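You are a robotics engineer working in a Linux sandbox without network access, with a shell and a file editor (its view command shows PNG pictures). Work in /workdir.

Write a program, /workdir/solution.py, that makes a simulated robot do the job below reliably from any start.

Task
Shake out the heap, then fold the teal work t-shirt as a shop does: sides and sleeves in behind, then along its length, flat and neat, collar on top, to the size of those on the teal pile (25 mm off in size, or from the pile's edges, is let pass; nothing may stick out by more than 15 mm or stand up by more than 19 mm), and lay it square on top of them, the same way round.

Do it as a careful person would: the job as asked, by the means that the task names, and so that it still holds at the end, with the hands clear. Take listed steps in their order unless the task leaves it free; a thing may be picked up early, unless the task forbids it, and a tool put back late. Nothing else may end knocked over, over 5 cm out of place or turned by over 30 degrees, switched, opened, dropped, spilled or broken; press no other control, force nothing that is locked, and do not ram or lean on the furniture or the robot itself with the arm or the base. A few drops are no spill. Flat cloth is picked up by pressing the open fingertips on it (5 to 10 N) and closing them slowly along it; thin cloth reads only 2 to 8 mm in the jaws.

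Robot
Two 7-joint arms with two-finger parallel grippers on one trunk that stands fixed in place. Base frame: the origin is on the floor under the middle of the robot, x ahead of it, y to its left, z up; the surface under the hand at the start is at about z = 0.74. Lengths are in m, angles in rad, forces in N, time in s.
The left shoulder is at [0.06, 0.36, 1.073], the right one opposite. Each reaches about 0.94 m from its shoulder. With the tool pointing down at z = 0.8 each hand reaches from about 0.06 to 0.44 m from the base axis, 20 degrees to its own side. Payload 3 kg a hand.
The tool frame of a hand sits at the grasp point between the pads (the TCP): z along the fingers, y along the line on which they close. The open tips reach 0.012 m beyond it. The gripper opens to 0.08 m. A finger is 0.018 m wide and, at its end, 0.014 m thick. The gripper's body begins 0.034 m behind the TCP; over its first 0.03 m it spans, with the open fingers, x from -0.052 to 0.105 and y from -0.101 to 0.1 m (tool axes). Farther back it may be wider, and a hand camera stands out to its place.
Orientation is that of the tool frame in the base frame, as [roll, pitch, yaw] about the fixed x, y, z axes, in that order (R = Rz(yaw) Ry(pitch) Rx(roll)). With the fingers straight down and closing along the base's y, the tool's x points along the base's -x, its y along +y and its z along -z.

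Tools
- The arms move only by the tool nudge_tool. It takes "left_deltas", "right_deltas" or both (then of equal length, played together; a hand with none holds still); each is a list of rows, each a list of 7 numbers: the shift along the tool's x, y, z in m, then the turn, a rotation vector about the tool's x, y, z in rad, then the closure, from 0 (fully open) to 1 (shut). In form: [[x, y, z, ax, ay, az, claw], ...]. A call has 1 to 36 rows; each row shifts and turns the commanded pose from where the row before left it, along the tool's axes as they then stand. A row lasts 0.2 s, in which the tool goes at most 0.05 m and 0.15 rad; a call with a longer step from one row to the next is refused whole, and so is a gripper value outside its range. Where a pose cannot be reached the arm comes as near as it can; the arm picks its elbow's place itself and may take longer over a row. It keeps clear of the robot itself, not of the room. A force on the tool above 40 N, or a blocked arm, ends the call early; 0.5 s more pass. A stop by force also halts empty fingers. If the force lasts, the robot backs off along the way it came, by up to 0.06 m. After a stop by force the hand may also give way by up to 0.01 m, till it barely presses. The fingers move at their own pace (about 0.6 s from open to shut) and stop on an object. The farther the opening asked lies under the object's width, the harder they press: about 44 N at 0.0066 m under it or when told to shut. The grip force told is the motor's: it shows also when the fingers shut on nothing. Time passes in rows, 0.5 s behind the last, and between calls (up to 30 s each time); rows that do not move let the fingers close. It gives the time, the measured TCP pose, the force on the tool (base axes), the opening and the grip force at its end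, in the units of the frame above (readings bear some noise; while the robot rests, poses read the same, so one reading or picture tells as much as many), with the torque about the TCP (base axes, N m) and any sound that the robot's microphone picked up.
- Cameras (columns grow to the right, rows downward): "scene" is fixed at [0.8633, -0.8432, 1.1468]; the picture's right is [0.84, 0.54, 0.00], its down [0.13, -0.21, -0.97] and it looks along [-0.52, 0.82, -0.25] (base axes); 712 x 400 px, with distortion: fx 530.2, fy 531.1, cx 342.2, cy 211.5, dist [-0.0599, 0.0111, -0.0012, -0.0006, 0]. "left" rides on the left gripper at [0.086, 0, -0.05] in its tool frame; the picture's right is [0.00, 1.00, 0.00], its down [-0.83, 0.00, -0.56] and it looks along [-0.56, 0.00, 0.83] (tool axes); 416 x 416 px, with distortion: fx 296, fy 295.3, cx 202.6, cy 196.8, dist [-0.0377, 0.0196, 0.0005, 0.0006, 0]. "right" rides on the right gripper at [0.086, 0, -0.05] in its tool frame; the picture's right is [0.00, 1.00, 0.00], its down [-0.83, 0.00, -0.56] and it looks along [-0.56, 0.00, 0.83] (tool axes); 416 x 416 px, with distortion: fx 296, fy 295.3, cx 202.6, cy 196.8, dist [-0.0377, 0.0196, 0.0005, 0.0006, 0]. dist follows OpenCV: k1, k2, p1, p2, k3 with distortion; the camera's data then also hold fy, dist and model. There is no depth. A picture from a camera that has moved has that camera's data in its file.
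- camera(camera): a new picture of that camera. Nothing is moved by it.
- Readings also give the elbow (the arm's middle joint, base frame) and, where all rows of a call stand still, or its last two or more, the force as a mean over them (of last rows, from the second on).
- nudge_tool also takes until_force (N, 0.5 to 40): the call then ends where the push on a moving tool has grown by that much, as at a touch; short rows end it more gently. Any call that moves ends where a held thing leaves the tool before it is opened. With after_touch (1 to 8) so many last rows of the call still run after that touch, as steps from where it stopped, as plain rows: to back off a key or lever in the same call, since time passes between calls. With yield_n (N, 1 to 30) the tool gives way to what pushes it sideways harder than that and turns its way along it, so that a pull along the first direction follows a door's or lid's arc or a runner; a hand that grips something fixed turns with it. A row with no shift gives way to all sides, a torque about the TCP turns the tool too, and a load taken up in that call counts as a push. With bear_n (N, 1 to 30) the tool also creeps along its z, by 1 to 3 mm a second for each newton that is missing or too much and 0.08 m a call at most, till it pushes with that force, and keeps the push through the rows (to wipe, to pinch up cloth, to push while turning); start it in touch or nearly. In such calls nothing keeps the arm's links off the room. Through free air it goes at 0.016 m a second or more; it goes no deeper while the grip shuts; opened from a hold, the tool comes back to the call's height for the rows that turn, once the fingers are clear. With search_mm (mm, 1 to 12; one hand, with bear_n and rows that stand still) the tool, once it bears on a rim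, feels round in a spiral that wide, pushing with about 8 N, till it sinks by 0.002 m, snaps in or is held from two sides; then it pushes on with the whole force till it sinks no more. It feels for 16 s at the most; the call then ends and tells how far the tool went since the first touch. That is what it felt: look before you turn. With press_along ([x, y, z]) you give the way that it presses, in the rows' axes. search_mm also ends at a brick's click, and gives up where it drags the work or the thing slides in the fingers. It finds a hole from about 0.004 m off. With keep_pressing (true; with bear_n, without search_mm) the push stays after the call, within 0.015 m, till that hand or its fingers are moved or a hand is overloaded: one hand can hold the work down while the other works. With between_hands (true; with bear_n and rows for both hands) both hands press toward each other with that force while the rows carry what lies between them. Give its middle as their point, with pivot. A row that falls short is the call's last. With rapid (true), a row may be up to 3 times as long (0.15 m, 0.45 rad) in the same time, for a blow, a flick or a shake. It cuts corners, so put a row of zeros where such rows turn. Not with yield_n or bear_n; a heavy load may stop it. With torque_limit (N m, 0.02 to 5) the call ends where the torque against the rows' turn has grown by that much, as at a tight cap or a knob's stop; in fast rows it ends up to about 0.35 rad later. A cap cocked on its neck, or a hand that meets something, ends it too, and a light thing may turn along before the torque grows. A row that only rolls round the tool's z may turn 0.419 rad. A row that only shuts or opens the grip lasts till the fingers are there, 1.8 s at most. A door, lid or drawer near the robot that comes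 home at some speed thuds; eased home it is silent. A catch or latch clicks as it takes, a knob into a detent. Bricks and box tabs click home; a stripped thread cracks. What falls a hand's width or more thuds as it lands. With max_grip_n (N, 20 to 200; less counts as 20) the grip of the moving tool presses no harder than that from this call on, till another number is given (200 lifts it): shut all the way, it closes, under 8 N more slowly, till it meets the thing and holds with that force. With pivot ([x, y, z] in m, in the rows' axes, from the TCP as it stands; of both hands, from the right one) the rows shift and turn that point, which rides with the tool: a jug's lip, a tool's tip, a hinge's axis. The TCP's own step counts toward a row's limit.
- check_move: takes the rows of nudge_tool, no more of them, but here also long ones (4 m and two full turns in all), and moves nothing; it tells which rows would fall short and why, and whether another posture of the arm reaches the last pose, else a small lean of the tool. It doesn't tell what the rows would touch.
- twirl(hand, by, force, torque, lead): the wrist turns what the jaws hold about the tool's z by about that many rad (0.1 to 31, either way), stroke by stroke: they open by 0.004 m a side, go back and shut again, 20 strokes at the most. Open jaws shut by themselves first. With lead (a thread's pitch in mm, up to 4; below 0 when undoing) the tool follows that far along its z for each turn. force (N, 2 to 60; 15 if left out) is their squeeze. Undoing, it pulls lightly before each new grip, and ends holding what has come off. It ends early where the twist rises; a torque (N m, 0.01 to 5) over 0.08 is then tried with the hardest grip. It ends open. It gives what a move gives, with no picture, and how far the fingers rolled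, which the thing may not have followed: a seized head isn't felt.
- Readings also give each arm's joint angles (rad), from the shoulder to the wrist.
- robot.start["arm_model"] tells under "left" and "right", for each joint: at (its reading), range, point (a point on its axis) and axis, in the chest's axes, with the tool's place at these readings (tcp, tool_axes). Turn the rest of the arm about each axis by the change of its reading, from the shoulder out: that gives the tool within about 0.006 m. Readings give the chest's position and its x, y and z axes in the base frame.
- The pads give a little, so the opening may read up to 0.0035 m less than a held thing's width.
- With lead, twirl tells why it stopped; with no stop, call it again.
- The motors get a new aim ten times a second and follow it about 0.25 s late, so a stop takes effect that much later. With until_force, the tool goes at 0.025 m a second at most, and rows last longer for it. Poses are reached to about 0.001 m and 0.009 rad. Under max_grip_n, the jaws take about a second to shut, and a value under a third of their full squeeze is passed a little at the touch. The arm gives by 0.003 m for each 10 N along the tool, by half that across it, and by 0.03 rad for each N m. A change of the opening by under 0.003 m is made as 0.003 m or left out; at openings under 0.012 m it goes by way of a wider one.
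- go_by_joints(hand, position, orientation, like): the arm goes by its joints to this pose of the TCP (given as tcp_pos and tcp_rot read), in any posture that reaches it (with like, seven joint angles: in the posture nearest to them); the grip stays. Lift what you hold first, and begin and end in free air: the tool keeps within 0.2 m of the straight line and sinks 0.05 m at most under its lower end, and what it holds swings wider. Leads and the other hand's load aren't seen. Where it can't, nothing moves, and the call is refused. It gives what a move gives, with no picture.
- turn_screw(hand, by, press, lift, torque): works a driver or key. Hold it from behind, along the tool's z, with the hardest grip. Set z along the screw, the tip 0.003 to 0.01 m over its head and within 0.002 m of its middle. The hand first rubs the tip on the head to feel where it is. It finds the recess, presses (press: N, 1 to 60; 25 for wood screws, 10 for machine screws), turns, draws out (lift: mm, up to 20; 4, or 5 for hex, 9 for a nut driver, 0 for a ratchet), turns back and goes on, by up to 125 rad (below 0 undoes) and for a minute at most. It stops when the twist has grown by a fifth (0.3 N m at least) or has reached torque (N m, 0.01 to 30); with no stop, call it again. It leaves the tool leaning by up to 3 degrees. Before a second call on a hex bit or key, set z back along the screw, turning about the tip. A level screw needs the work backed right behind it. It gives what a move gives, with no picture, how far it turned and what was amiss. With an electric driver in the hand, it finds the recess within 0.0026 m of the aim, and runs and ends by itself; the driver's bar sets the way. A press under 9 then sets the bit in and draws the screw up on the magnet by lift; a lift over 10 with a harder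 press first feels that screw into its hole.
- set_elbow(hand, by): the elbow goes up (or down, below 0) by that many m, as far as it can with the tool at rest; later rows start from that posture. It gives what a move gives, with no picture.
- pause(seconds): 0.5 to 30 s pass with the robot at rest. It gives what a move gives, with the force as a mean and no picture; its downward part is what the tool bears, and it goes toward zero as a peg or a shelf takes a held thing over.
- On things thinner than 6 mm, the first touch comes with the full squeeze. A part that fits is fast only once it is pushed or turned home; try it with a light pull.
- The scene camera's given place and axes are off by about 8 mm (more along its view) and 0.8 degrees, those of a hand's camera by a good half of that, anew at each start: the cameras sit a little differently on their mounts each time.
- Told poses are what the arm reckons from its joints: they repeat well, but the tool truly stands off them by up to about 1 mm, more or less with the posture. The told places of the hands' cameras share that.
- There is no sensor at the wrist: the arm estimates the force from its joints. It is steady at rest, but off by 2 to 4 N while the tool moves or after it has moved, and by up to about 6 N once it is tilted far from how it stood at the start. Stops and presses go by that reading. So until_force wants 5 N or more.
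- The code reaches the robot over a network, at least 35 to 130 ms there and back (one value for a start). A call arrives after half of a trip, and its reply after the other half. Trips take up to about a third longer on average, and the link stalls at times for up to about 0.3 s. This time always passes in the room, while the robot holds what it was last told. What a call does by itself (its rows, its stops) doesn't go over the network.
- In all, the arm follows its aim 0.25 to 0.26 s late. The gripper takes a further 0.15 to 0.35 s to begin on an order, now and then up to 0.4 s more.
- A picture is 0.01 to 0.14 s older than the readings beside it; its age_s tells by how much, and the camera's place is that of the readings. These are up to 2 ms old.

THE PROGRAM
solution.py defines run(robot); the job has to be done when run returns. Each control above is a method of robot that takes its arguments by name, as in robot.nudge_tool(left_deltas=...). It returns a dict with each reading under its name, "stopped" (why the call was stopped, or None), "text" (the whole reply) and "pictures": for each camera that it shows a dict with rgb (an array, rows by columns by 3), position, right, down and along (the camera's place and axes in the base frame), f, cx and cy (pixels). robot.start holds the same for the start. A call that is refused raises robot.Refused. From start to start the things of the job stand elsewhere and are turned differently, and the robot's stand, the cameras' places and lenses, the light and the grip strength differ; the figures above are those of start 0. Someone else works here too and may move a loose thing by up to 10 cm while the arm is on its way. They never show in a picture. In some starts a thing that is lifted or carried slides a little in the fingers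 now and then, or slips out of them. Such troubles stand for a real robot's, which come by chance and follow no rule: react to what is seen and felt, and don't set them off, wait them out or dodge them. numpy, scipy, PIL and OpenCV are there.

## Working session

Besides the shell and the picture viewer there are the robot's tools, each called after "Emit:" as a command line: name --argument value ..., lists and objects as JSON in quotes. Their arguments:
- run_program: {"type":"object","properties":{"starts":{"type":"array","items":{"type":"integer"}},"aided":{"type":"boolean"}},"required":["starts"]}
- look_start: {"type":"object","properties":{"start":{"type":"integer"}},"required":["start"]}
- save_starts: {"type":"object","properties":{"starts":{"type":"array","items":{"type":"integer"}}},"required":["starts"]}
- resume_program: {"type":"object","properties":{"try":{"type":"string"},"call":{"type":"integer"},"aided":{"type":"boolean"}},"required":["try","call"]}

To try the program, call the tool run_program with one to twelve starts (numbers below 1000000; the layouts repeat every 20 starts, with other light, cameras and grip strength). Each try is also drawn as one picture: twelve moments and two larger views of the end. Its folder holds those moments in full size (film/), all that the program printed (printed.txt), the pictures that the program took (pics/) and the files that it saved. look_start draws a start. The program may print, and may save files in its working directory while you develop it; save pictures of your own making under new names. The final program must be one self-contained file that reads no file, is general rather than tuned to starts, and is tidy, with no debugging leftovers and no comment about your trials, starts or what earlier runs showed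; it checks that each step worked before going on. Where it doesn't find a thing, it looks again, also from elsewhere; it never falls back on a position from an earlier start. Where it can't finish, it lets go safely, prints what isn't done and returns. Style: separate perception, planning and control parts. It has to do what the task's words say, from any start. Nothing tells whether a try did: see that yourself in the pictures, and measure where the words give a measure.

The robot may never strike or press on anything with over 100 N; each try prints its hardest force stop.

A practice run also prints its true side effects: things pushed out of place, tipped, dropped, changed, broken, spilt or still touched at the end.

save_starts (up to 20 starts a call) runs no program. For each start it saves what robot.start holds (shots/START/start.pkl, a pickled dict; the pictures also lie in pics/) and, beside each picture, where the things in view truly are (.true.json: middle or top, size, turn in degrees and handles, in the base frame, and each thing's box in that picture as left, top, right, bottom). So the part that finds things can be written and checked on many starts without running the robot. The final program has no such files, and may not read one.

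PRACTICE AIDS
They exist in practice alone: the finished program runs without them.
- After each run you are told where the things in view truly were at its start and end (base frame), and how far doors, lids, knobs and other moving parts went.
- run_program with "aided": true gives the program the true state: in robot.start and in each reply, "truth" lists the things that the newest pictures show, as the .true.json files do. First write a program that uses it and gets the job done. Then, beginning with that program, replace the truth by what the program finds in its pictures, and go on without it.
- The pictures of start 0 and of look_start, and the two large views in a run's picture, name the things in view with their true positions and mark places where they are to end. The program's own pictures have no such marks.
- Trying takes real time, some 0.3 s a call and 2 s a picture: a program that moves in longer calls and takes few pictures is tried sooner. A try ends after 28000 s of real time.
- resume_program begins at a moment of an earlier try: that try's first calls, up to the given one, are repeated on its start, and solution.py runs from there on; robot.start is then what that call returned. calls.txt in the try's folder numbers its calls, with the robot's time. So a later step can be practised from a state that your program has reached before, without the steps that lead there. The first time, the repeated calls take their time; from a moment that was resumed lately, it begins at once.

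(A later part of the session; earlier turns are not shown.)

```bash
cd /workdir; for d in runs/039_*; do echo == $d; grep -E "\* (TROUBLE|FAULTS|faults|returned|landing|CAP)" $d/log.txt | cut -c1-150 | uniq | head -24; done
```

```text
== runs/039_start100
  * landing [-0.504  0.004] -1.117
  * faults [ 6.241  8.759  1.445 -4.555  5.445 23.429 10.082]
  * FAULTS []
  * returned [-9.875  4.233] -0.016
== runs/039_start101
  * landing [-0.494  0.004] -1.454
  * TROUBLE stopped in row 16 (left hand): the arm was blocked (arm near the other arm); the commanded pose is now the measured one
  * FAULTS [the shirt does not lie folded on the pile]
  * returned [4.019 4.903] -0.234
  * landing [-0.499  0.007] -2.519
  * TROUBLE stopped in row 2 (left hand): the arm was blocked (arm near the other arm); the commanded pose is now the measured one
  * FAULTS [the shirt does not lie folded on the pile]
  * TROUBLE stopped in row 2 (left hand): the arm was blocked (arm near the other arm); the commanded pose is now the measured one
  * TROUBLE stopped in row 1 (left hand): the arm was blocked (arm near the other arm); the commanded pose is now the measured one
  * TROUBLE the left hand did not get to its place
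  * returned [-6.513  7.314] -1.368
  * TROUBLE the left hand did not get to its place
  * FAULTS [the shirt does not lie folded on the pile]
  * TROUBLE the left hand did not get to its place
  * FAULTS [the shirt does not lie folded on the pile]
  * TROUBLE the left hand did not get to its place
  * FAULTS [the shirt does not lie folded on the pile]
  * TROUBLE the left hand did not get to its place
  * FAULTS [the shirt does not lie folded on the pile]
  * TROUBLE the left hand did not get to its place
  * FAULTS [the shirt does not lie folded on the pile]
  * TROUBLE the left hand did not get to its place
  * FAULTS [the shirt does not lie folded on the pile]
== runs/039_start102
  * landing [-0.506  0.004] -1.133
  * faults [  7.54    7.46    7.987 -12.013   7.987  25.11    9.56 ]
  * FAULTS []
  * returned [-6.683 -2.051] 2.444
== runs/039_start103
  * landing [-0.506  0.005] -1.637
  * faults [ 2.863  6.137 -1.915 -3.915 10.085 24.872  8.946]
  * FAULTS []
  * returned [-11.56   3.59] -0.627
== runs/039_start104
  * landing [-0.516  0.005] -1.188
  * faults [-2.571  9.571  2.072 -1.928  6.072 24.037  8.393]
  * FAULTS []
  * returned [-6.156 -0.152] 1.103
== runs/039_start105
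  * landing [-0.5    0.002] -1.001
  * faults [-6.38   9.38  -7.574 -1.574 14.426 26.48  11.518]
  * FAULTS []
  * returned [ 3.224 -0.671] 0.942
== runs/039_start106
  * landing [-0.512  0.004] -1.418
  * TROUBLE the left hand did not get to its place
  * FAULTS [the shirt does not lie folded on the pile]
  * returned [ 5.371 -0.886] 1.813
  * landing [-0.517 -0.   ] -0.146
  * faults [11.362  8.638  0.197 -9.803  0.197 23.955 10.342]
  * FAULTS []
  * returned [-3.519 -2.841] 1.491
== runs/039_start107
  * TROUBLE the right hand cannot get at the shirt's tip
  * FAULTS [the shirt does not lie folded on the pile]
  * landing [-0.506  0.006] -1.970
  * faults [ 14.     15.      2.    -14.      2.     24.846   6.682]
  * FAULTS [something sticks out]
  * returned [0.128 4.191] -0.034
  * landing [-0.511  0.001] -0.273
  * faults [ 4.     8.     2.    -8.    14.    25.419  9.574]
  * FAULTS []
  * returned [-5.119 -0.881] 2.376
== runs/039_start108
  * landing [-0.506  0.005] -2.165
  * TROUBLE the left hand did not get to its place
  * FAULTS [the shirt does not lie folded on the pile]
  * returned [5.214 3.019] 0.069
  * TROUBLE stopped in row 1 (left hand): the arm was blocked (arm near the other arm); the commanded pose is now the measured one
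  * FAULTS [the shirt does not lie folded on the pile]
  * TROUBLE the right hand did not get to its place
  * FAULTS [the shirt does not lie folded on the pile]
  * TROUBLE the right hand did not get to its place
  * FAULTS [the shirt does not lie folded on the pile]
  * TROUBLE the right hand did not get to its place
  * FAULTS [the shirt does not lie folded on the pile]
  * TROUBLE the right hand did not get to its place
  * FAULTS [the shirt does not lie folded on the pile]
  * TROUBLE the right hand did not get to its place
  * FAULTS [the shirt does not lie folded on the pile]
  * TROUBLE the right hand did not get to its place
  * FAULTS [the shirt does not lie folded on the pile]
== runs/039_start109
  * landing [-0.486  0.007] -2.181
  * faults [40.    28.103 -3.133 -1.133  6.867 25.757 11.43 ]
  * FAULTS [its sides are off the pile's edges, something sticks out]
  * returned [4.778 4.433] -0.121
  * landing [-0.501  0.   ] -0.284
  * faults [ 9.103 10.897 -1.133 -7.133  8.867 26.734 11.027]
  * FAULTS []
  * returned [-6.342  5.058] -0.199
== runs/039_start110
  * landing [-0.506  0.001] -0.516
  * faults [ 7.     8.     0.    -4.     8.    23.285 10.52 ]
  * FAULTS []
  * returned [-7.995 -4.598] -1.895
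== runs/039_start111
  * landing [-0.504  0.004] -1.291
  * faults [-1.372  6.372  5.47  -8.53  11.47  25.213 10.274]
  * FAULTS []
  * returned [-8.623 -0.36 ] 1.360
```

```bash
cd /workdir; K=none python3 dev/r5.py 39 -1 2>&1 | cut -c1-220 | grep -v "^   [0-9] L" | head -80
```

```text
100 {}
      bulge off near end far level bump [ 6. 11. -3. -3.  7. 25. 17.] []
      bulge off near end far level bump [ 6.  9.  1. -5.  5. 23. 10.] []
101 {}
      bulge off near end far level bump [-2. 12. -2. -8.  4. 26. 13.] []
   bare 0.0
102 {}
      bulge off near end far level bump [ 2.  7.  6. -4.  8. 25. 14.] []
      bulge off near end far level bump [ 8.  9. 10. -6.  8. 23. 15.] []
      bulge off near end far level bump [  8.   7.   8. -12.   8.  25.  10.] []
103 {}
      bulge off near end far level bump [-1. 12. -4. -4. 10. 26. 21.] ['something stands up']
      bulge off near end far level bump [ 3.  6. -2. -4. 10. 25.  9.] []
104 {}
      bulge off near end far level bump [-1.  8. -2.  0.  8. 24. 12.] []
      bulge off near end far level bump [-3. 10.  2. -2.  6. 24.  8.] []
105 {}
      bulge off near end far level bump [-6. 10. -8.  2. 14. 27. 19.] []
      bulge off near end far level bump [-6.  9. -8. -2. 14. 26. 12.] []
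106 {}
      bulge off near end far level bump [  5.  12.   0. -10.   2.  24.  27.] ['something stands up']
   bare 0.0
      bulge off near end far level bump [  9.  12.  -2. -10.  -2.  24.  15.] []
      bulge off near end far level bump [ 11.   9.   0. -10.   0.  24.  10.] []
107 {}
      bulge off near end far level bump [ 10.  11.   4. -18.   2.  27.  22.] ['something stands up']
      bulge off near end far level bump [ 14.  15.   2. -14.   2.  25.   7.] []
      bulge off near end far level bump [ 14.  13.   4. -26.   4.  25.   6.] []
   bare 0.0
      bulge off near end far level bump [ 4.  9. -0. -6. 14. 27. 21.] ['something stands up']
      bulge off near end far level bump [ 4.  8.  2. -8. 14. 25. 10.] []
108 {}
      bulge off near end far level bump [  5.   6. -10.   2.  22.  25.  20.] ['something stands up']
   bare 0.0
109 {}
      bulge off near end far level bump [46. 22. -5.  1.  9. 28. 20.] ['something sticks out', 'something stands up']
      bulge off near end far level bump [40. 28. -3. -1.  7. 26. 11.] ["its sides are off the pile's edges", 'something sticks out']
      bulge off near end far level bump [40. 26. -5. -1.  9. 26. 11.] ["its sides are off the pile's edges", 'something sticks out']
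   bare 0.0
      bulge off near end far level bump [ 9. 10. -3. -7.  7. 27. 13.] []
      bulge off near end far level bump [ 9. 11. -1. -7.  9. 27. 11.] []
110 {}
      bulge off near end far level bump [ 5.  8.  0. -4. 10. 25. 22.] ['something stands up']
      bulge off near end far level bump [ 7.  8.  0. -4.  8. 23. 11.] []
111 {}
      bulge off near end far level bump [-5.  9.  3. -7.  9. 26. 27.] ['something stands up']
      bulge off near end far level bump [-1.  6.  5. -9. 11. 25. 10.] []
```

View /workdir/dev/v.png

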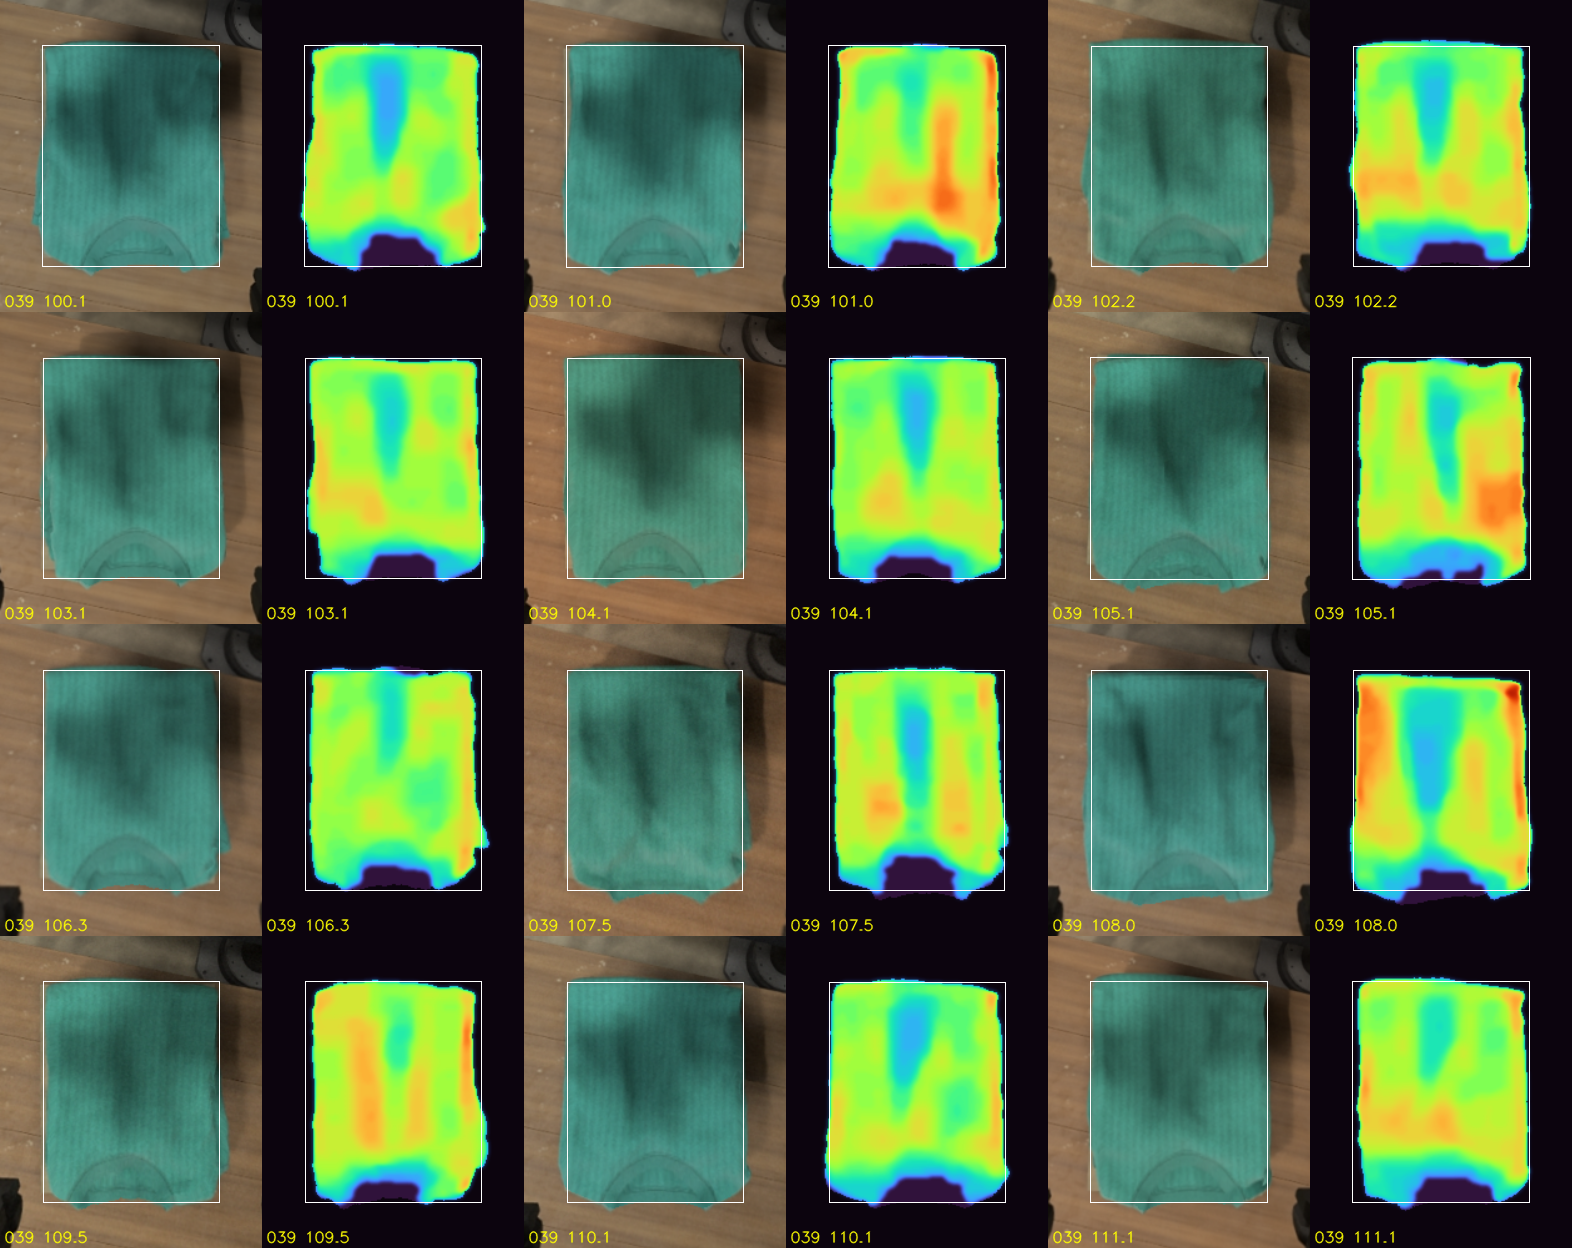

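```bash
cd /workdir; for s in 101 106 108; do echo ==== $s; n=$(grep -n -m1 TROUBLE runs/039_start$s/log.txt | cut -d: -f1); p=$(head -$n runs/039_start$s/log.txt | grep -n "let_go<turn_onto" | tail -1 | cut -d: -f1); sed -n "$((p-6)),$((n+6))p" runs/039_start$s/log.txt | cut -c1-190 | head -70; done
```

```text
==== 101
#121 carry<turn_onto_pile t=297.7 real=1979  
    l p=[ 0.691 -0.32   1.182] F=[0.5, -2.8, -0.8] w=0.004 q=[0.9, 1.0, -0.3, 0.7, -0.7, 0.4, -0.4] 
    r p=[ 0.724 -0.471  1.183] F=[0.8, 2.1, 0.4] w=0.0075 q=[-0.3, 0.0, 0.1, 2.0, 1.6, 0.3, -3.4]
#122 carry<turn_onto_pile t=302.9 real=2055  
    l p=[ 0.313 -0.397  0.823] F=[2.0, -1.8, 2.6] w=0.004 q=[1.1, 0.9, 0.1, 1.5, -0.1, 0.1, -0.1] 
    r p=[ 0.344 -0.549  0.823] F=[1.9, 2.9, 1.7] w=0.0073 q=[-0.3, 0.0, -0.2, 2.9, 0.1, 0.2, -2.4]
#123 let_go<turn_onto_pile t=305.4 real=2072  
    l p=[ 0.312 -0.397  0.922] F=[0.4, -0.3, 1.5] w=0.0495 q=[1.1, 0.8, 0.2, 1.6, -0.1, 0.2, -0.1] 
    r p=[ 0.344 -0.549  0.921] F=[0.3, 1.0, 0.5] w=0.0502 q=[-0.4, -0.4, -0.2, 2.9, -0.1, 0.6, -2.3]
#124 withdraw<stack t=309.0 real=2074 stopped in row 16 (left hand): the arm was blocked (arm near the other arm); the commanded pose is now the measured one 
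    r p=[ 0.511 -0.606  1.064] F=[-0.3, 1.0, -0.5] w=0.0502 q=[-0.4, -0.1, -0.1, 2.2, -0.0, 1.0, -0.9]
  * TROUBLE stopped in row 16 (left hand): the arm was blocked (arm near the other arm); the commanded pose is now the measured one
#125 let_go<put_down t=310.6 real=2075 stopped in row 6 (left hand): the arm was blocked (arm near the other arm); the commanded pose is now the measured one 
    l p=[ 0.312 -0.398  0.926] F=[0.4, -0.5, 0.4] w=0.0495 q=[1.1, 0.7, 0.2, 1.6, -0.1, 0.2, -0.1]
  * FAULTS [the shirt does not lie folded on the pile]
#126 look_at_pile<inspect t=313.8 real=2077  
    l p=[0.399 0.1   1.25 ] F=[-0.9, -1.3, 1.0] w=0.0495 q=[0.6, -0.4, 0.1, 2.0, 0.0, 1.5, -0.0] 
    r p=[ 0.55  -0.376  1.147] F=[-0.1, 1.7, -0.7] w=0.08 q=[-0.1, 0.2, 0.2, 1.5, -0.3, 2.0, -0.1]
==== 106
#115 carry<turn_onto_pile t=284.7 real=1935  
    l p=[ 0.689 -0.331  1.179] F=[0.9, -3.2, 1.8] w=0.0051 q=[1.0, 1.2, -0.4, 0.5, -0.7, 0.4, -0.3] 
    r p=[ 0.723 -0.493  1.179] F=[-1.4, 1.0, 0.6] w=0.0065 q=[1.6, -0.8, -1.5, 2.2, 0.3, -0.3, -2.7]
#116 carry<turn_onto_pile t=289.8 real=2018  
    l p=[ 0.314 -0.41   0.823] F=[2.8, -0.7, 2.0] w=0.0046 q=[1.1, 1.0, 0.1, 1.5, -0.1, 0.1, -0.1] 
    r p=[ 0.348 -0.572  0.822] F=[2.6, 0.5, 1.9] w=0.0062 q=[1.7, -0.1, -2.4, 2.8, -0.2, 0.2, -2.3]
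#117 let_go<turn_onto_pile t=293.4 real=2045  
    l p=[ 0.314 -0.41   0.921] F=[0.0, -0.3, 2.3] w=0.05 q=[1.0, 0.8, 0.3, 1.5, -0.4, 0.2, 0.1] 
    r p=[ 0.347 -0.573  0.922] F=[-0.9, 0.2, -1.3] w=0.05 q=[1.9, 0.4, -2.4, 2.8, 0.4, 0.6, -2.7]
#118 withdraw<stack t=298.0 real=2048  
    r p=[ 0.55  -0.62   1.102] F=[-0.1, -0.3, -0.5] w=0.05 q=[1.5, 0.0, -2.0, 2.0, -0.0, 1.2, 0.0]
#119 withdraw<stack t=298.8 real=2048  
    l p=[ 0.315 -0.409  0.922] F=[0.7, -0.5, 1.5] w=0.05 q=[1.0, 0.8, 0.3, 1.5, -0.4, 0.2, 0.1]
    NOTE left hand out of reach, approached as far as the arm can: row 1 (row 1: the arm would meet the other arm; short by 0.046 m and 0.07 rad)
#120 withdraw<stack t=299.5 real=2049  
    l p=[ 0.315 -0.409  0.922] F=[0.6, -0.2, 1.2] w=0.05 q=[1.0, 0.8, 0.3, 1.5, -0.4, 0.2, 0.1]
    NOTE left hand out of reach, approached as far as the arm can: row 1 (row 1: the arm would meet the other arm; short by 0.05 m and 0.14 rad)
#121 withdraw<stack t=300.3 real=2049  
    l p=[ 0.315 -0.409  0.922] F=[0.6, -0.1, 1.2] w=0.05 q=[1.0, 0.8, 0.3, 1.5, -0.4, 0.2, 0.1]
    NOTE left hand out of reach, approached as far as the arm can: row 1 (row 1: the arm would meet the other arm; short by 0.05 m and 0.157 rad)
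#122 withdraw<stack t=301.1 real=2051  
    l p=[ 0.315 -0.409  0.922] F=[0.6, -0.2, 1.3] w=0.05 q=[1.0, 0.8, 0.3, 1.5, -0.4, 0.2, 0.1]
    NOTE left hand out of reach, approached as far as the arm can: row 1 (row 1: the arm would meet the other arm; short by 0.05 m and 0.157 rad)
#123 withdraw<stack t=301.8 real=2051  
    l p=[ 0.315 -0.409  0.922] F=[0.6, -0.2, 1.2] w=0.05 q=[1.0, 0.8, 0.3, 1.5, -0.4, 0.2, 0.1]
    NOTE left hand out of reach, approached as far as the arm can: row 1 (row 1: the arm would meet the other arm; short by 0.05 m and 0.157 rad)
#124 withdraw<stack t=302.6 real=2052  
    l p=[ 0.315 -0.409  0.922] F=[0.6, -0.2, 1.2] w=0.05 q=[1.0, 0.8, 0.3, 1.5, -0.4, 0.2, 0.1]
    NOTE left hand out of reach, approached as far as the arm can: row 1 (row 1: the arm would meet the other arm; short by 0.05 m and 0.157 rad)
#125 withdraw<stack t=303.3 real=2052  
    l p=[ 0.315 -0.409  0.922] F=[0.7, -0.1, 1.2] w=0.05 q=[1.0, 0.8, 0.3, 1.5, -0.4, 0.2, 0.1]
    NOTE left hand out of reach, approached as far as the arm can: row 1 (row 1: the arm would meet the other arm; short by 0.05 m and 0.157 rad)
#126 withdraw<stack t=304.1 real=2053  
    l p=[ 0.315 -0.409  0.922] F=[0.6, -0.1, 1.2] w=0.05 q=[1.0, 0.8, 0.3, 1.5, -0.4, 0.2, 0.1]
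    NOTE left hand out of reach, approached as far as the arm can: row 1 (row 1: the arm would meet the other arm; short by 0.05 m and 0.157 rad)
#127 withdraw<stack t=304.9 real=2053  
    l p=[ 0.315 -0.409  0.922] F=[0.5, -0.2, 1.3] w=0.05 q=[1.0, 0.8, 0.3, 1.5, -0.4, 0.2, 0.1]
    NOTE left hand out of reach, approached as far as the arm can: row 1 (row 1: the arm would meet the other arm; short by 0.05 m and 0.157 rad)
#128 withdraw<stack t=305.6 real=2054  
    l p=[ 0.315 -0.409  0.922] F=[0.5, -0.2, 1.2] w=0.05 q=[1.0, 0.8, 0.3, 1.5, -0.4, 0.2, 0.1]
    NOTE left hand out of reach, approached as far as the arm can: row 1 (row 1: the arm would meet the other arm; short by 0.05 m and 0.157 rad)
#129 withdraw<stack t=306.4 real=2055  
    l p=[ 0.315 -0.409  0.922] F=[0.6, -0.1, 1.2] w=0.05 q=[1.0, 0.8, 0.3, 1.5, -0.4, 0.2, 0.1]
    NOTE left hand out of reach, approached as far as the arm can: row 1 (row 1: the arm would meet the other arm; short by 0.05 m and 0.157 rad)
#130 withdraw<stack t=307.2 real=2055  
    l p=[ 0.315 -0.409  0.922] F=[0.6, -0.1, 1.1] w=0.05 q=[1.0, 0.8, 0.3, 1.5, -0.4, 0.2, 0.1]
    NOTE left hand out of reach, approached as far as the arm can: row 1 (row 1: the arm would meet the other arm; short by 0.05 m and 0.157 rad)
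#131 withdraw<stack t=307.9 real=2056  
    l p=[ 0.315 -0.409  0.922] F=[0.5, -0.2, 1.1] w=0.05 q=[1.0, 0.8, 0.3, 1.5, -0.4, 0.2, 0.1]
    NOTE left hand out of reach, approached as far as the arm can: row 1 (row 1: the arm would meet the other arm; short by 0.05 m and 0.157 rad)
  * SHORT left 0.611 [ 0.4    0.1    1.25  -0.653  0.    -0.     0.375]
  * unwind right [1.538, 0.002, -2.026, 1.990, 0.000, 1.154, 0.000]
#132 look_at_pile<inspect t=310.0 real=2058  
    l p=[ 0.315 -0.409  0.922] F=[0.9, -1.7, 1.7] w=0.05 q=[1.0, 0.8, 0.3, 1.5, -0.4, 0.2, 0.1] 
    r p=[ 0.55  -0.602  1.105] F=[0.8, -0.2, 0.1] w=0.0529 q=[1.5, 0.0, -2.0, 2.0, -0.0, 1.2, -0.0]
    NOTE left hand out of reach, approached as far as the arm can: row 1 (row 1: the arm would meet the other arm; short by 0.047 m and 0.07 rad)
#133 look_at_pile<inspect t=310.9 real=2059  
    l p=[ 0.315 -0.409  0.922] F=[-0.3, -1.0, 2.6] w=0.05 q=[1.0, 0.8, 0.3, 1.5, -0.4, 0.2, 0.1] 
    r p=[ 0.55  -0.586  1.109] F=[0.2, -0.5, -0.7] w=0.0529 q=[1.6, 0.0, -2.0, 2.0, -0.1, 1.3, -0.0]
    NOTE left hand out of reach, approached as far as the arm can: row 1 (row 1: the arm would meet the other arm; short by 0.05 m and 0.14 rad)
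#134 look_at_pile<inspect t=312.2 real=2061  
    l p=[ 0.315 -0.407  0.922] F=[1.8, -1.2, -0.2] w=0.05 q=[1.0, 0.8, 0.3, 1.5, -0.4, 0.2, 0.1] 
    r p=[ 0.55  -0.568  1.112] F=[-1.2, -0.4, -1.7] w=0.057 q=[1.6, 0.0, -1.9, 1.9, -0.1, 1.3, 0.0]
    NOTE left hand out of reach, approached as far as the arm can: row 1 (row 1: the arm would meet the other arm; short by 0.048 m and 0.14 rad)
#135 look_at_pile<inspect t=313.5 real=2062  
    l p=[ 0.315 -0.407  0.923] F=[-0.5, -1.3, 0.4] w=0.05 q=[1.0, 0.8, 0.3, 1.5, -0.4, 0.2, 0.1] 
    r p=[ 0.551 -0.55   1.116] F=[0.2, -0.3, -0.1] w=0.0599 q=[1.6, -0.0, -1.9, 1.9, -0.2, 1.4, 0.0]
    NOTE left hand out of reach, approached as far as the arm can: row 1 (row 1: the arm would meet the other arm; short by 0.05 m and 0.157 rad)
#136 look_at_pile<inspect t=314.2 real=2062  
    l p=[ 0.315 -0.407  0.923] F=[0.6, -0.2, 2.0] w=0.05 q=[1.0, 0.8, 0.3, 1.5, -0.4, 0.3, 0.1] 
==== 108
#117 carry<turn_onto_pile t=296.7 real=1953  
    l p=[ 0.691 -0.329  1.188] F=[-0.9, -1.4, 1.3] w=0.0043 q=[0.9, 1.2, -0.4, 0.5, -0.7, 0.4, -0.3] 
    r p=[ 0.722 -0.49   1.188] F=[-5.7, 2.3, -3.8] w=0.0068 q=[1.6, -0.8, -1.4, 2.2, 0.7, -0.3, -3.0]
#118 carry<turn_onto_pile t=302.1 real=2044  
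    l p=[ 0.315 -0.402  0.824] F=[1.5, -2.5, 1.8] w=0.0034 q=[1.1, 1.0, 0.2, 1.5, -0.1, 0.1, -0.1] 
    r p=[ 0.345 -0.56   0.824] F=[0.6, 0.7, 0.9] w=0.0068 q=[1.8, -0.0, -2.4, 2.9, -0.1, 0.2, -2.3]
#119 let_go<turn_onto_pile t=305.6 real=2068  
    l p=[ 0.314 -0.403  0.922] F=[-0.1, -1.8, 1.2] w=0.0494 q=[1.0, 0.8, 0.3, 1.6, -0.4, 0.2, 0.1] 
    r p=[ 0.344 -0.561  0.924] F=[-0.9, -0.2, -0.7] w=0.0498 q=[1.9, 0.4, -2.5, 2.9, 0.4, 0.7, -2.7]
#120 withdraw<stack t=311.1 real=2073  
    r p=[ 0.55 -0.62  1.1 ] F=[-1.4, -0.4, -0.8] w=0.0498 q=[1.6, 0.0, -2.1, 2.0, -0.0, 1.2, 0.0]
#121 withdraw<stack t=311.9 real=2073  
    l p=[ 0.315 -0.403  0.922] F=[0.1, -2.1, 0.7] w=0.0494 q=[1.0, 0.8, 0.3, 1.6, -0.4, 0.2, 0.1]
    NOTE left hand out of reach, approached as far as the arm can: row 1 (row 1: the arm would meet the other arm; short by 0.047 m and 0.07 rad)
#122 withdraw<stack t=312.8 real=2074  
    l p=[ 0.315 -0.403  0.922] F=[0.1, -2.1, 0.7] w=0.0494 q=[1.0, 0.8, 0.3, 1.6, -0.4, 0.2, 0.1]
    NOTE left hand out of reach, approached as far as the arm can: row 1 (row 1: the arm would meet the other arm; short by 0.05 m and 0.14 rad)
#123 withdraw<stack t=313.6 real=2075  
    l p=[ 0.315 -0.403  0.922] F=[0.1, -2.1, 0.6] w=0.0494 q=[1.0, 0.8, 0.3, 1.6, -0.4, 0.2, 0.1]
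    NOTE left hand out of reach, approached as far as the arm can: row 1 (row 1: the arm would meet the other arm; short by 0.05 m and 0.157 rad)
#124 withdraw<stack t=314.4 real=2076  
    l p=[ 0.315 -0.403  0.922] F=[0.0, -2.1, 0.7] w=0.0494 q=[1.0, 0.8, 0.3, 1.6, -0.4, 0.2, 0.1]
    NOTE left hand out of reach, approached as far as the arm can: row 1 (row 1: the arm would meet the other arm; short by 0.05 m and 0.157 rad)
#125 withdraw<stack t=315.3 real=2077  
    l p=[ 0.315 -0.403  0.922] F=[0.1, -2.1, 0.6] w=0.0494 q=[1.0, 0.8, 0.3, 1.6, -0.4, 0.2, 0.1]
    NOTE left hand out of reach, approached as far as the arm can: row 1 (row 1: the arm would meet the other arm; short by 0.05 m and 0.157 rad)
#126 withdraw<stack t=316.1 real=2078  
    l p=[ 0.315 -0.403  0.922] F=[0.2, -2.1, 0.7] w=0.0494 q=[1.0, 0.8, 0.3, 1.6, -0.4, 0.2, 0.1]
    NOTE left hand out of reach, approached as far as the arm can: row 1 (row 1: the arm would meet the other arm; short by 0.05 m and 0.157 rad)
#127 withdraw<stack t=316.9 real=2078  
    l p=[ 0.315 -0.403  0.922] F=[0.2, -2.1, 0.8] w=0.0494 q=[1.0, 0.8, 0.3, 1.6, -0.4, 0.2, 0.1]
    NOTE left hand out of reach, approached as far as the arm can: row 1 (row 1: the arm would meet the other arm; short by 0.05 m and 0.157 rad)
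#128 withdraw<stack t=317.7 real=2079  
    l p=[ 0.315 -0.403  0.922] F=[0.1, -2.1, 0.7] w=0.0494 q=[1.0, 0.8, 0.3, 1.6, -0.4, 0.2, 0.1]
    NOTE left hand out of reach, approached as far as the arm can: row 1 (row 1: the arm would meet the other arm; short by 0.05 m and 0.157 rad)
#129 withdraw<stack t=318.6 real=2080  
    l p=[ 0.315 -0.403  0.922] F=[0.1, -2.2, 0.7] w=0.0494 q=[1.0, 0.8, 0.3, 1.6, -0.4, 0.2, 0.1]
    NOTE left hand out of reach, approached as far as the arm can: row 1 (row 1: the arm would meet the other arm; short by 0.05 m and 0.157 rad)
#130 withdraw<stack t=319.4 real=2080  
    l p=[ 0.315 -0.403  0.922] F=[0.0, -2.1, 0.7] w=0.0494 q=[1.0, 0.8, 0.3, 1.6, -0.4, 0.2, 0.1]
    NOTE left hand out of reach, approached as far as the arm can: row 1 (row 1: the arm would meet the other arm; short by 0.05 m and 0.157 rad)
#131 withdraw<stack t=320.2 real=2081  
    l p=[ 0.315 -0.403  0.922] F=[0.1, -2.1, 0.6] w=0.0494 q=[1.0, 0.8, 0.3, 1.6, -0.4, 0.2, 0.1]
    NOTE left hand out of reach, approached as far as the arm can: row 1 (row 1: the arm would meet the other arm; short by 0.05 m and 0.157 rad)
#132 withdraw<stack t=321.1 real=2082  
    l p=[ 0.315 -0.403  0.922] F=[0.0, -2.1, 0.7] w=0.0494 q=[1.0, 0.8, 0.3, 1.6, -0.4, 0.2, 0.1]
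    NOTE left hand out of reach, approached as far as the arm can: row 1 (row 1: the arm would meet the other arm; short by 0.05 m and 0.157 rad)
#133 withdraw<stack t=321.9 real=2083  
    l p=[ 0.315 -0.403  0.922] F=[0.1, -2.1, 0.7] w=0.0494 q=[1.0, 0.8, 0.3, 1.6, -0.4, 0.2, 0.1]
    NOTE left hand out of reach, approached as far as the arm can: row 1 (row 1: the arm would meet the other arm; short by 0.05 m and 0.157 rad)
  * SHORT left 0.607 [ 0.4    0.1    1.25  -0.653  0.    -0.     0.375]
  * unwind right [1.585, 0.000, -2.070, 1.991, -0.005, 1.152, 0.009]
#134 look_at_pile<inspect t=323.3 real=2085  
    l p=[ 0.315 -0.403  0.922] F=[0.0, -1.8, 0.7] w=0.0494 q=[1.0, 0.8, 0.3, 1.6, -0.4, 0.2, 0.1] 
    r p=[ 0.549 -0.602  1.104] F=[-0.7, -0.5, -0.4] w=0.0528 q=[1.6, 0.0, -2.0, 2.0, -0.0, 1.2, 0.0]
    NOTE left hand out of reach, approached as far as the arm can: row 1 (row 1: the arm would meet the other arm; short by 0.047 m and 0.07 rad)
#135 look_at_pile<inspect t=324.7 real=2086  
    l p=[ 0.315 -0.402  0.923] F=[0.2, -2.0, 0.6] w=0.0494 q=[1.0, 0.8, 0.3, 1.6, -0.4, 0.2, 0.1] 
    r p=[ 0.55  -0.584  1.107] F=[-1.3, -1.0, -2.0] w=0.0558 q=[1.6, 0.0, -2.0, 2.0, -0.1, 1.3, 0.0]
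    NOTE left hand out of reach, approached as far as the arm can: row 1 (row 1: the arm would meet the other arm; short by 0.048 m and 0.14 rad)
#136 look_at_pile<inspect t=325.6 real=2086  
    l p=[ 0.315 -0.402  0.923] F=[0.0, -1.8, 0.0] w=0.0494 q=[1.0, 0.8, 0.3, 1.6, -0.4, 0.2, 0.1] 
    r p=[ 0.551 -0.566  1.111] F=[-2.1, 0.3, -0.5] w=0.0558 q=[1.6, 0.0, -2.0, 1.9, -0.1, 1.3, 0.0]
    NOTE left hand out of reach, approached as far as the arm can: row 1 (row 1: the arm would meet the other arm; short by 0.05 m and 0.157 rad)
#137 look_at_pile<inspect t=327.0 real=2087  
    l p=[ 0.315 -0.402  0.923] F=[0.1, -2.1, 0.3] w=0.0494 q=[1.0, 0.8, 0.3, 1.6, -0.4, 0.2, 0.1] 
    r p=[ 0.55  -0.548  1.114] F=[-1.5, -0.6, -0.9] w=0.0588 q=[1.6, -0.0, -1.9, 1.9, -0.2, 1.4, 0.0]
    NOTE left hand out of reach, approached as far as the arm can: row 1 (row 1: the arm would meet the other arm; short by 0.05 m and 0.157 rad)
#138 look_at_pile<inspect t=328.3 real=2088  
    l p=[ 0.315 -0.401  0.924] F=[0.7, -2.9, 0.8] w=0.0494 q=[1.0, 0.8, 0.3, 1.6, -0.4, 0.2, 0.1] 
```

```bash
cd /workdir; cat dev/ik.py; grep -E "^\s+\* (diagonal|neckline|collar|length|hem|TROUBLE|FAULTS|tip|apart)" runs/039_start107/log.txt | cut -c1-140
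```

```text
exec(open('/workdir/dev/t2.py').read())
_S=pickle.load(open(sorted(glob.glob('/workdir/shots/*/start.pkl'))[0],'rb')); AM=_S['arm_model']; CH=vec(0,0,1.073)
def fk(hand,q,pts=False):
    m=AM[hand]; R=np.eye(3); t=np.zeros(3); P=[];A=[]
    for k in range(7):
        p=R@np.array(m['point'][k])+t; a=R@unit(m['axis'][k]); P.append(p+CH); A.append(a)
        r=Rotation.from_rotvec(a*(q[k]-m['at'][k])).as_matrix(); R=r@R; t=r@(t-p)+p
    return R@np.array(m['tcp'])+t+CH, R@np.array(m['tool_axes']).T, np.array(P), np.array(A)
def ik(hand,p,q):
    q=np.array(q,float); lo,hi=np.array(AM[hand]['range']).T; G=tool_axes(p[3],p[4:6])
    for it in range(60):
        x,R,P,A=fk(hand,q); e=np.r_[p[:3]-x,0.3*Rotation.from_matrix(G@R.T).as_rotvec()]
        if norm(e)<2e-4: break
        J=np.c_[np.cross(A,x-P),0.3*A].T; free=np.ones(7)
        for _ in range(2):
            Jf=J*free; dq=Jf.T@np.linalg.solve(Jf@Jf.T+1e-4*np.eye(6),e); free=free*((q+dq>lo)&(q+dq<hi))
        q=np.clip(q+dq*min(1,0.3/max(norm(dq),1e-9)),lo,hi)
    return q,norm(e)
def follow(hand,way,q=None,show=True):
    q=np.array(AM[hand]['at']) if q is None else q; x,R,_,_=fk(hand,q)
    lean=unit(R[:2,2])*np.arccos(np.clip(-R[2,2],-1,1)); lv=tool_axes(0,lean); yaw=np.arctan2(-R[:,0]@lv[:,1],R[:,0]@lv[:,0]); g=azimuth(hand,x)+SIDE[hand]*q[6]
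    now=vec(*x,g+wrap(yaw-g),*lean,0); out=[]
    for w in way:
        worst=0
        for p in interpolate({hand:now},{hand:[w]},.05,.15)[hand]: q,e=ik(hand,p,q); worst=max(worst,e)
        now=np.nan_to_num(w); out.append((q,worst))
        if show: print(hand,w[:3],'yaw %4.0f lean %3.0f'%(np.degrees(w[3]),np.degrees(norm(w[4:6]))),np.round(q,2),'err %.3f'%worst)
    return out
  * tip right [ 0.6   -0.136] [-0.515 -0.857]
  * length right 0.674
  * tip left [ 0.631 -0.068] [-0.341 -0.94 ]
  * collar [ 0.407 -0.29   3.039] 6.309
  * diagonal right False None right
  * tip right [ 0.387 -0.469] [-0.531  0.848]
  * TROUBLE the right hand cannot get at the shirt's tip
  * FAULTS [the shirt does not lie folded on the pile]
  * tip right [ 0.34  -0.424] [0.778 0.629]
  * length right 0.730
  * tip left [ 0.592 -0.069] [-0.058 -0.998]
  * collar [ 0.589 -0.225  2.717] 1.559
  * neckline 0.099 5
  * diagonal right True True left
  * tip left [0.591 0.151] [-0.68  -0.733]
  * apart 0.680
  * hem? 0.443 1.022 0.008 0.000
  * hem {left: [0.761 0.127], right: [ 0.74  -0.316]}
  * apart 0.414
  * hem? 0.443 1.001 0.006 0.000
  * length fold -0.318 -0.090
  * FAULTS [something sticks out]
  * tip right [0.408 0.004] [ 0.997 -0.073]
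  * length right 0.466
  * tip left [ 0.555 -0.079] [ 0.131 -0.991]
  * length left 0.746
  * tip right [ 0.564 -0.158] [0.079 0.997]
  * collar [ 0.529 -0.032 -2.85 ] 3.831
  * neckline 0.050 14
  * diagonal left True False right
  * tip right [ 0.486 -0.376] [-0.822  0.57 ]
  * length right 0.714
  * tip left [ 0.6   -0.063] [ 0.165 -0.986]
  * collar [ 0.535 -0.307  2.24 ] 2.697
  * neckline 0.196 2
  * diagonal right True True left
  * tip left [0.679 0.057] [-0.73  -0.684]
  * apart 0.633
  * hem? 0.452 1.052 0.012 0.000
  * hem {left: [0.749 0.061], right: [ 0.696 -0.388]}
  * apart 0.415
  * hem? 0.435 1.017 0.008 0.000
  * length fold -0.318 -0.085
  * FAULTS []
```

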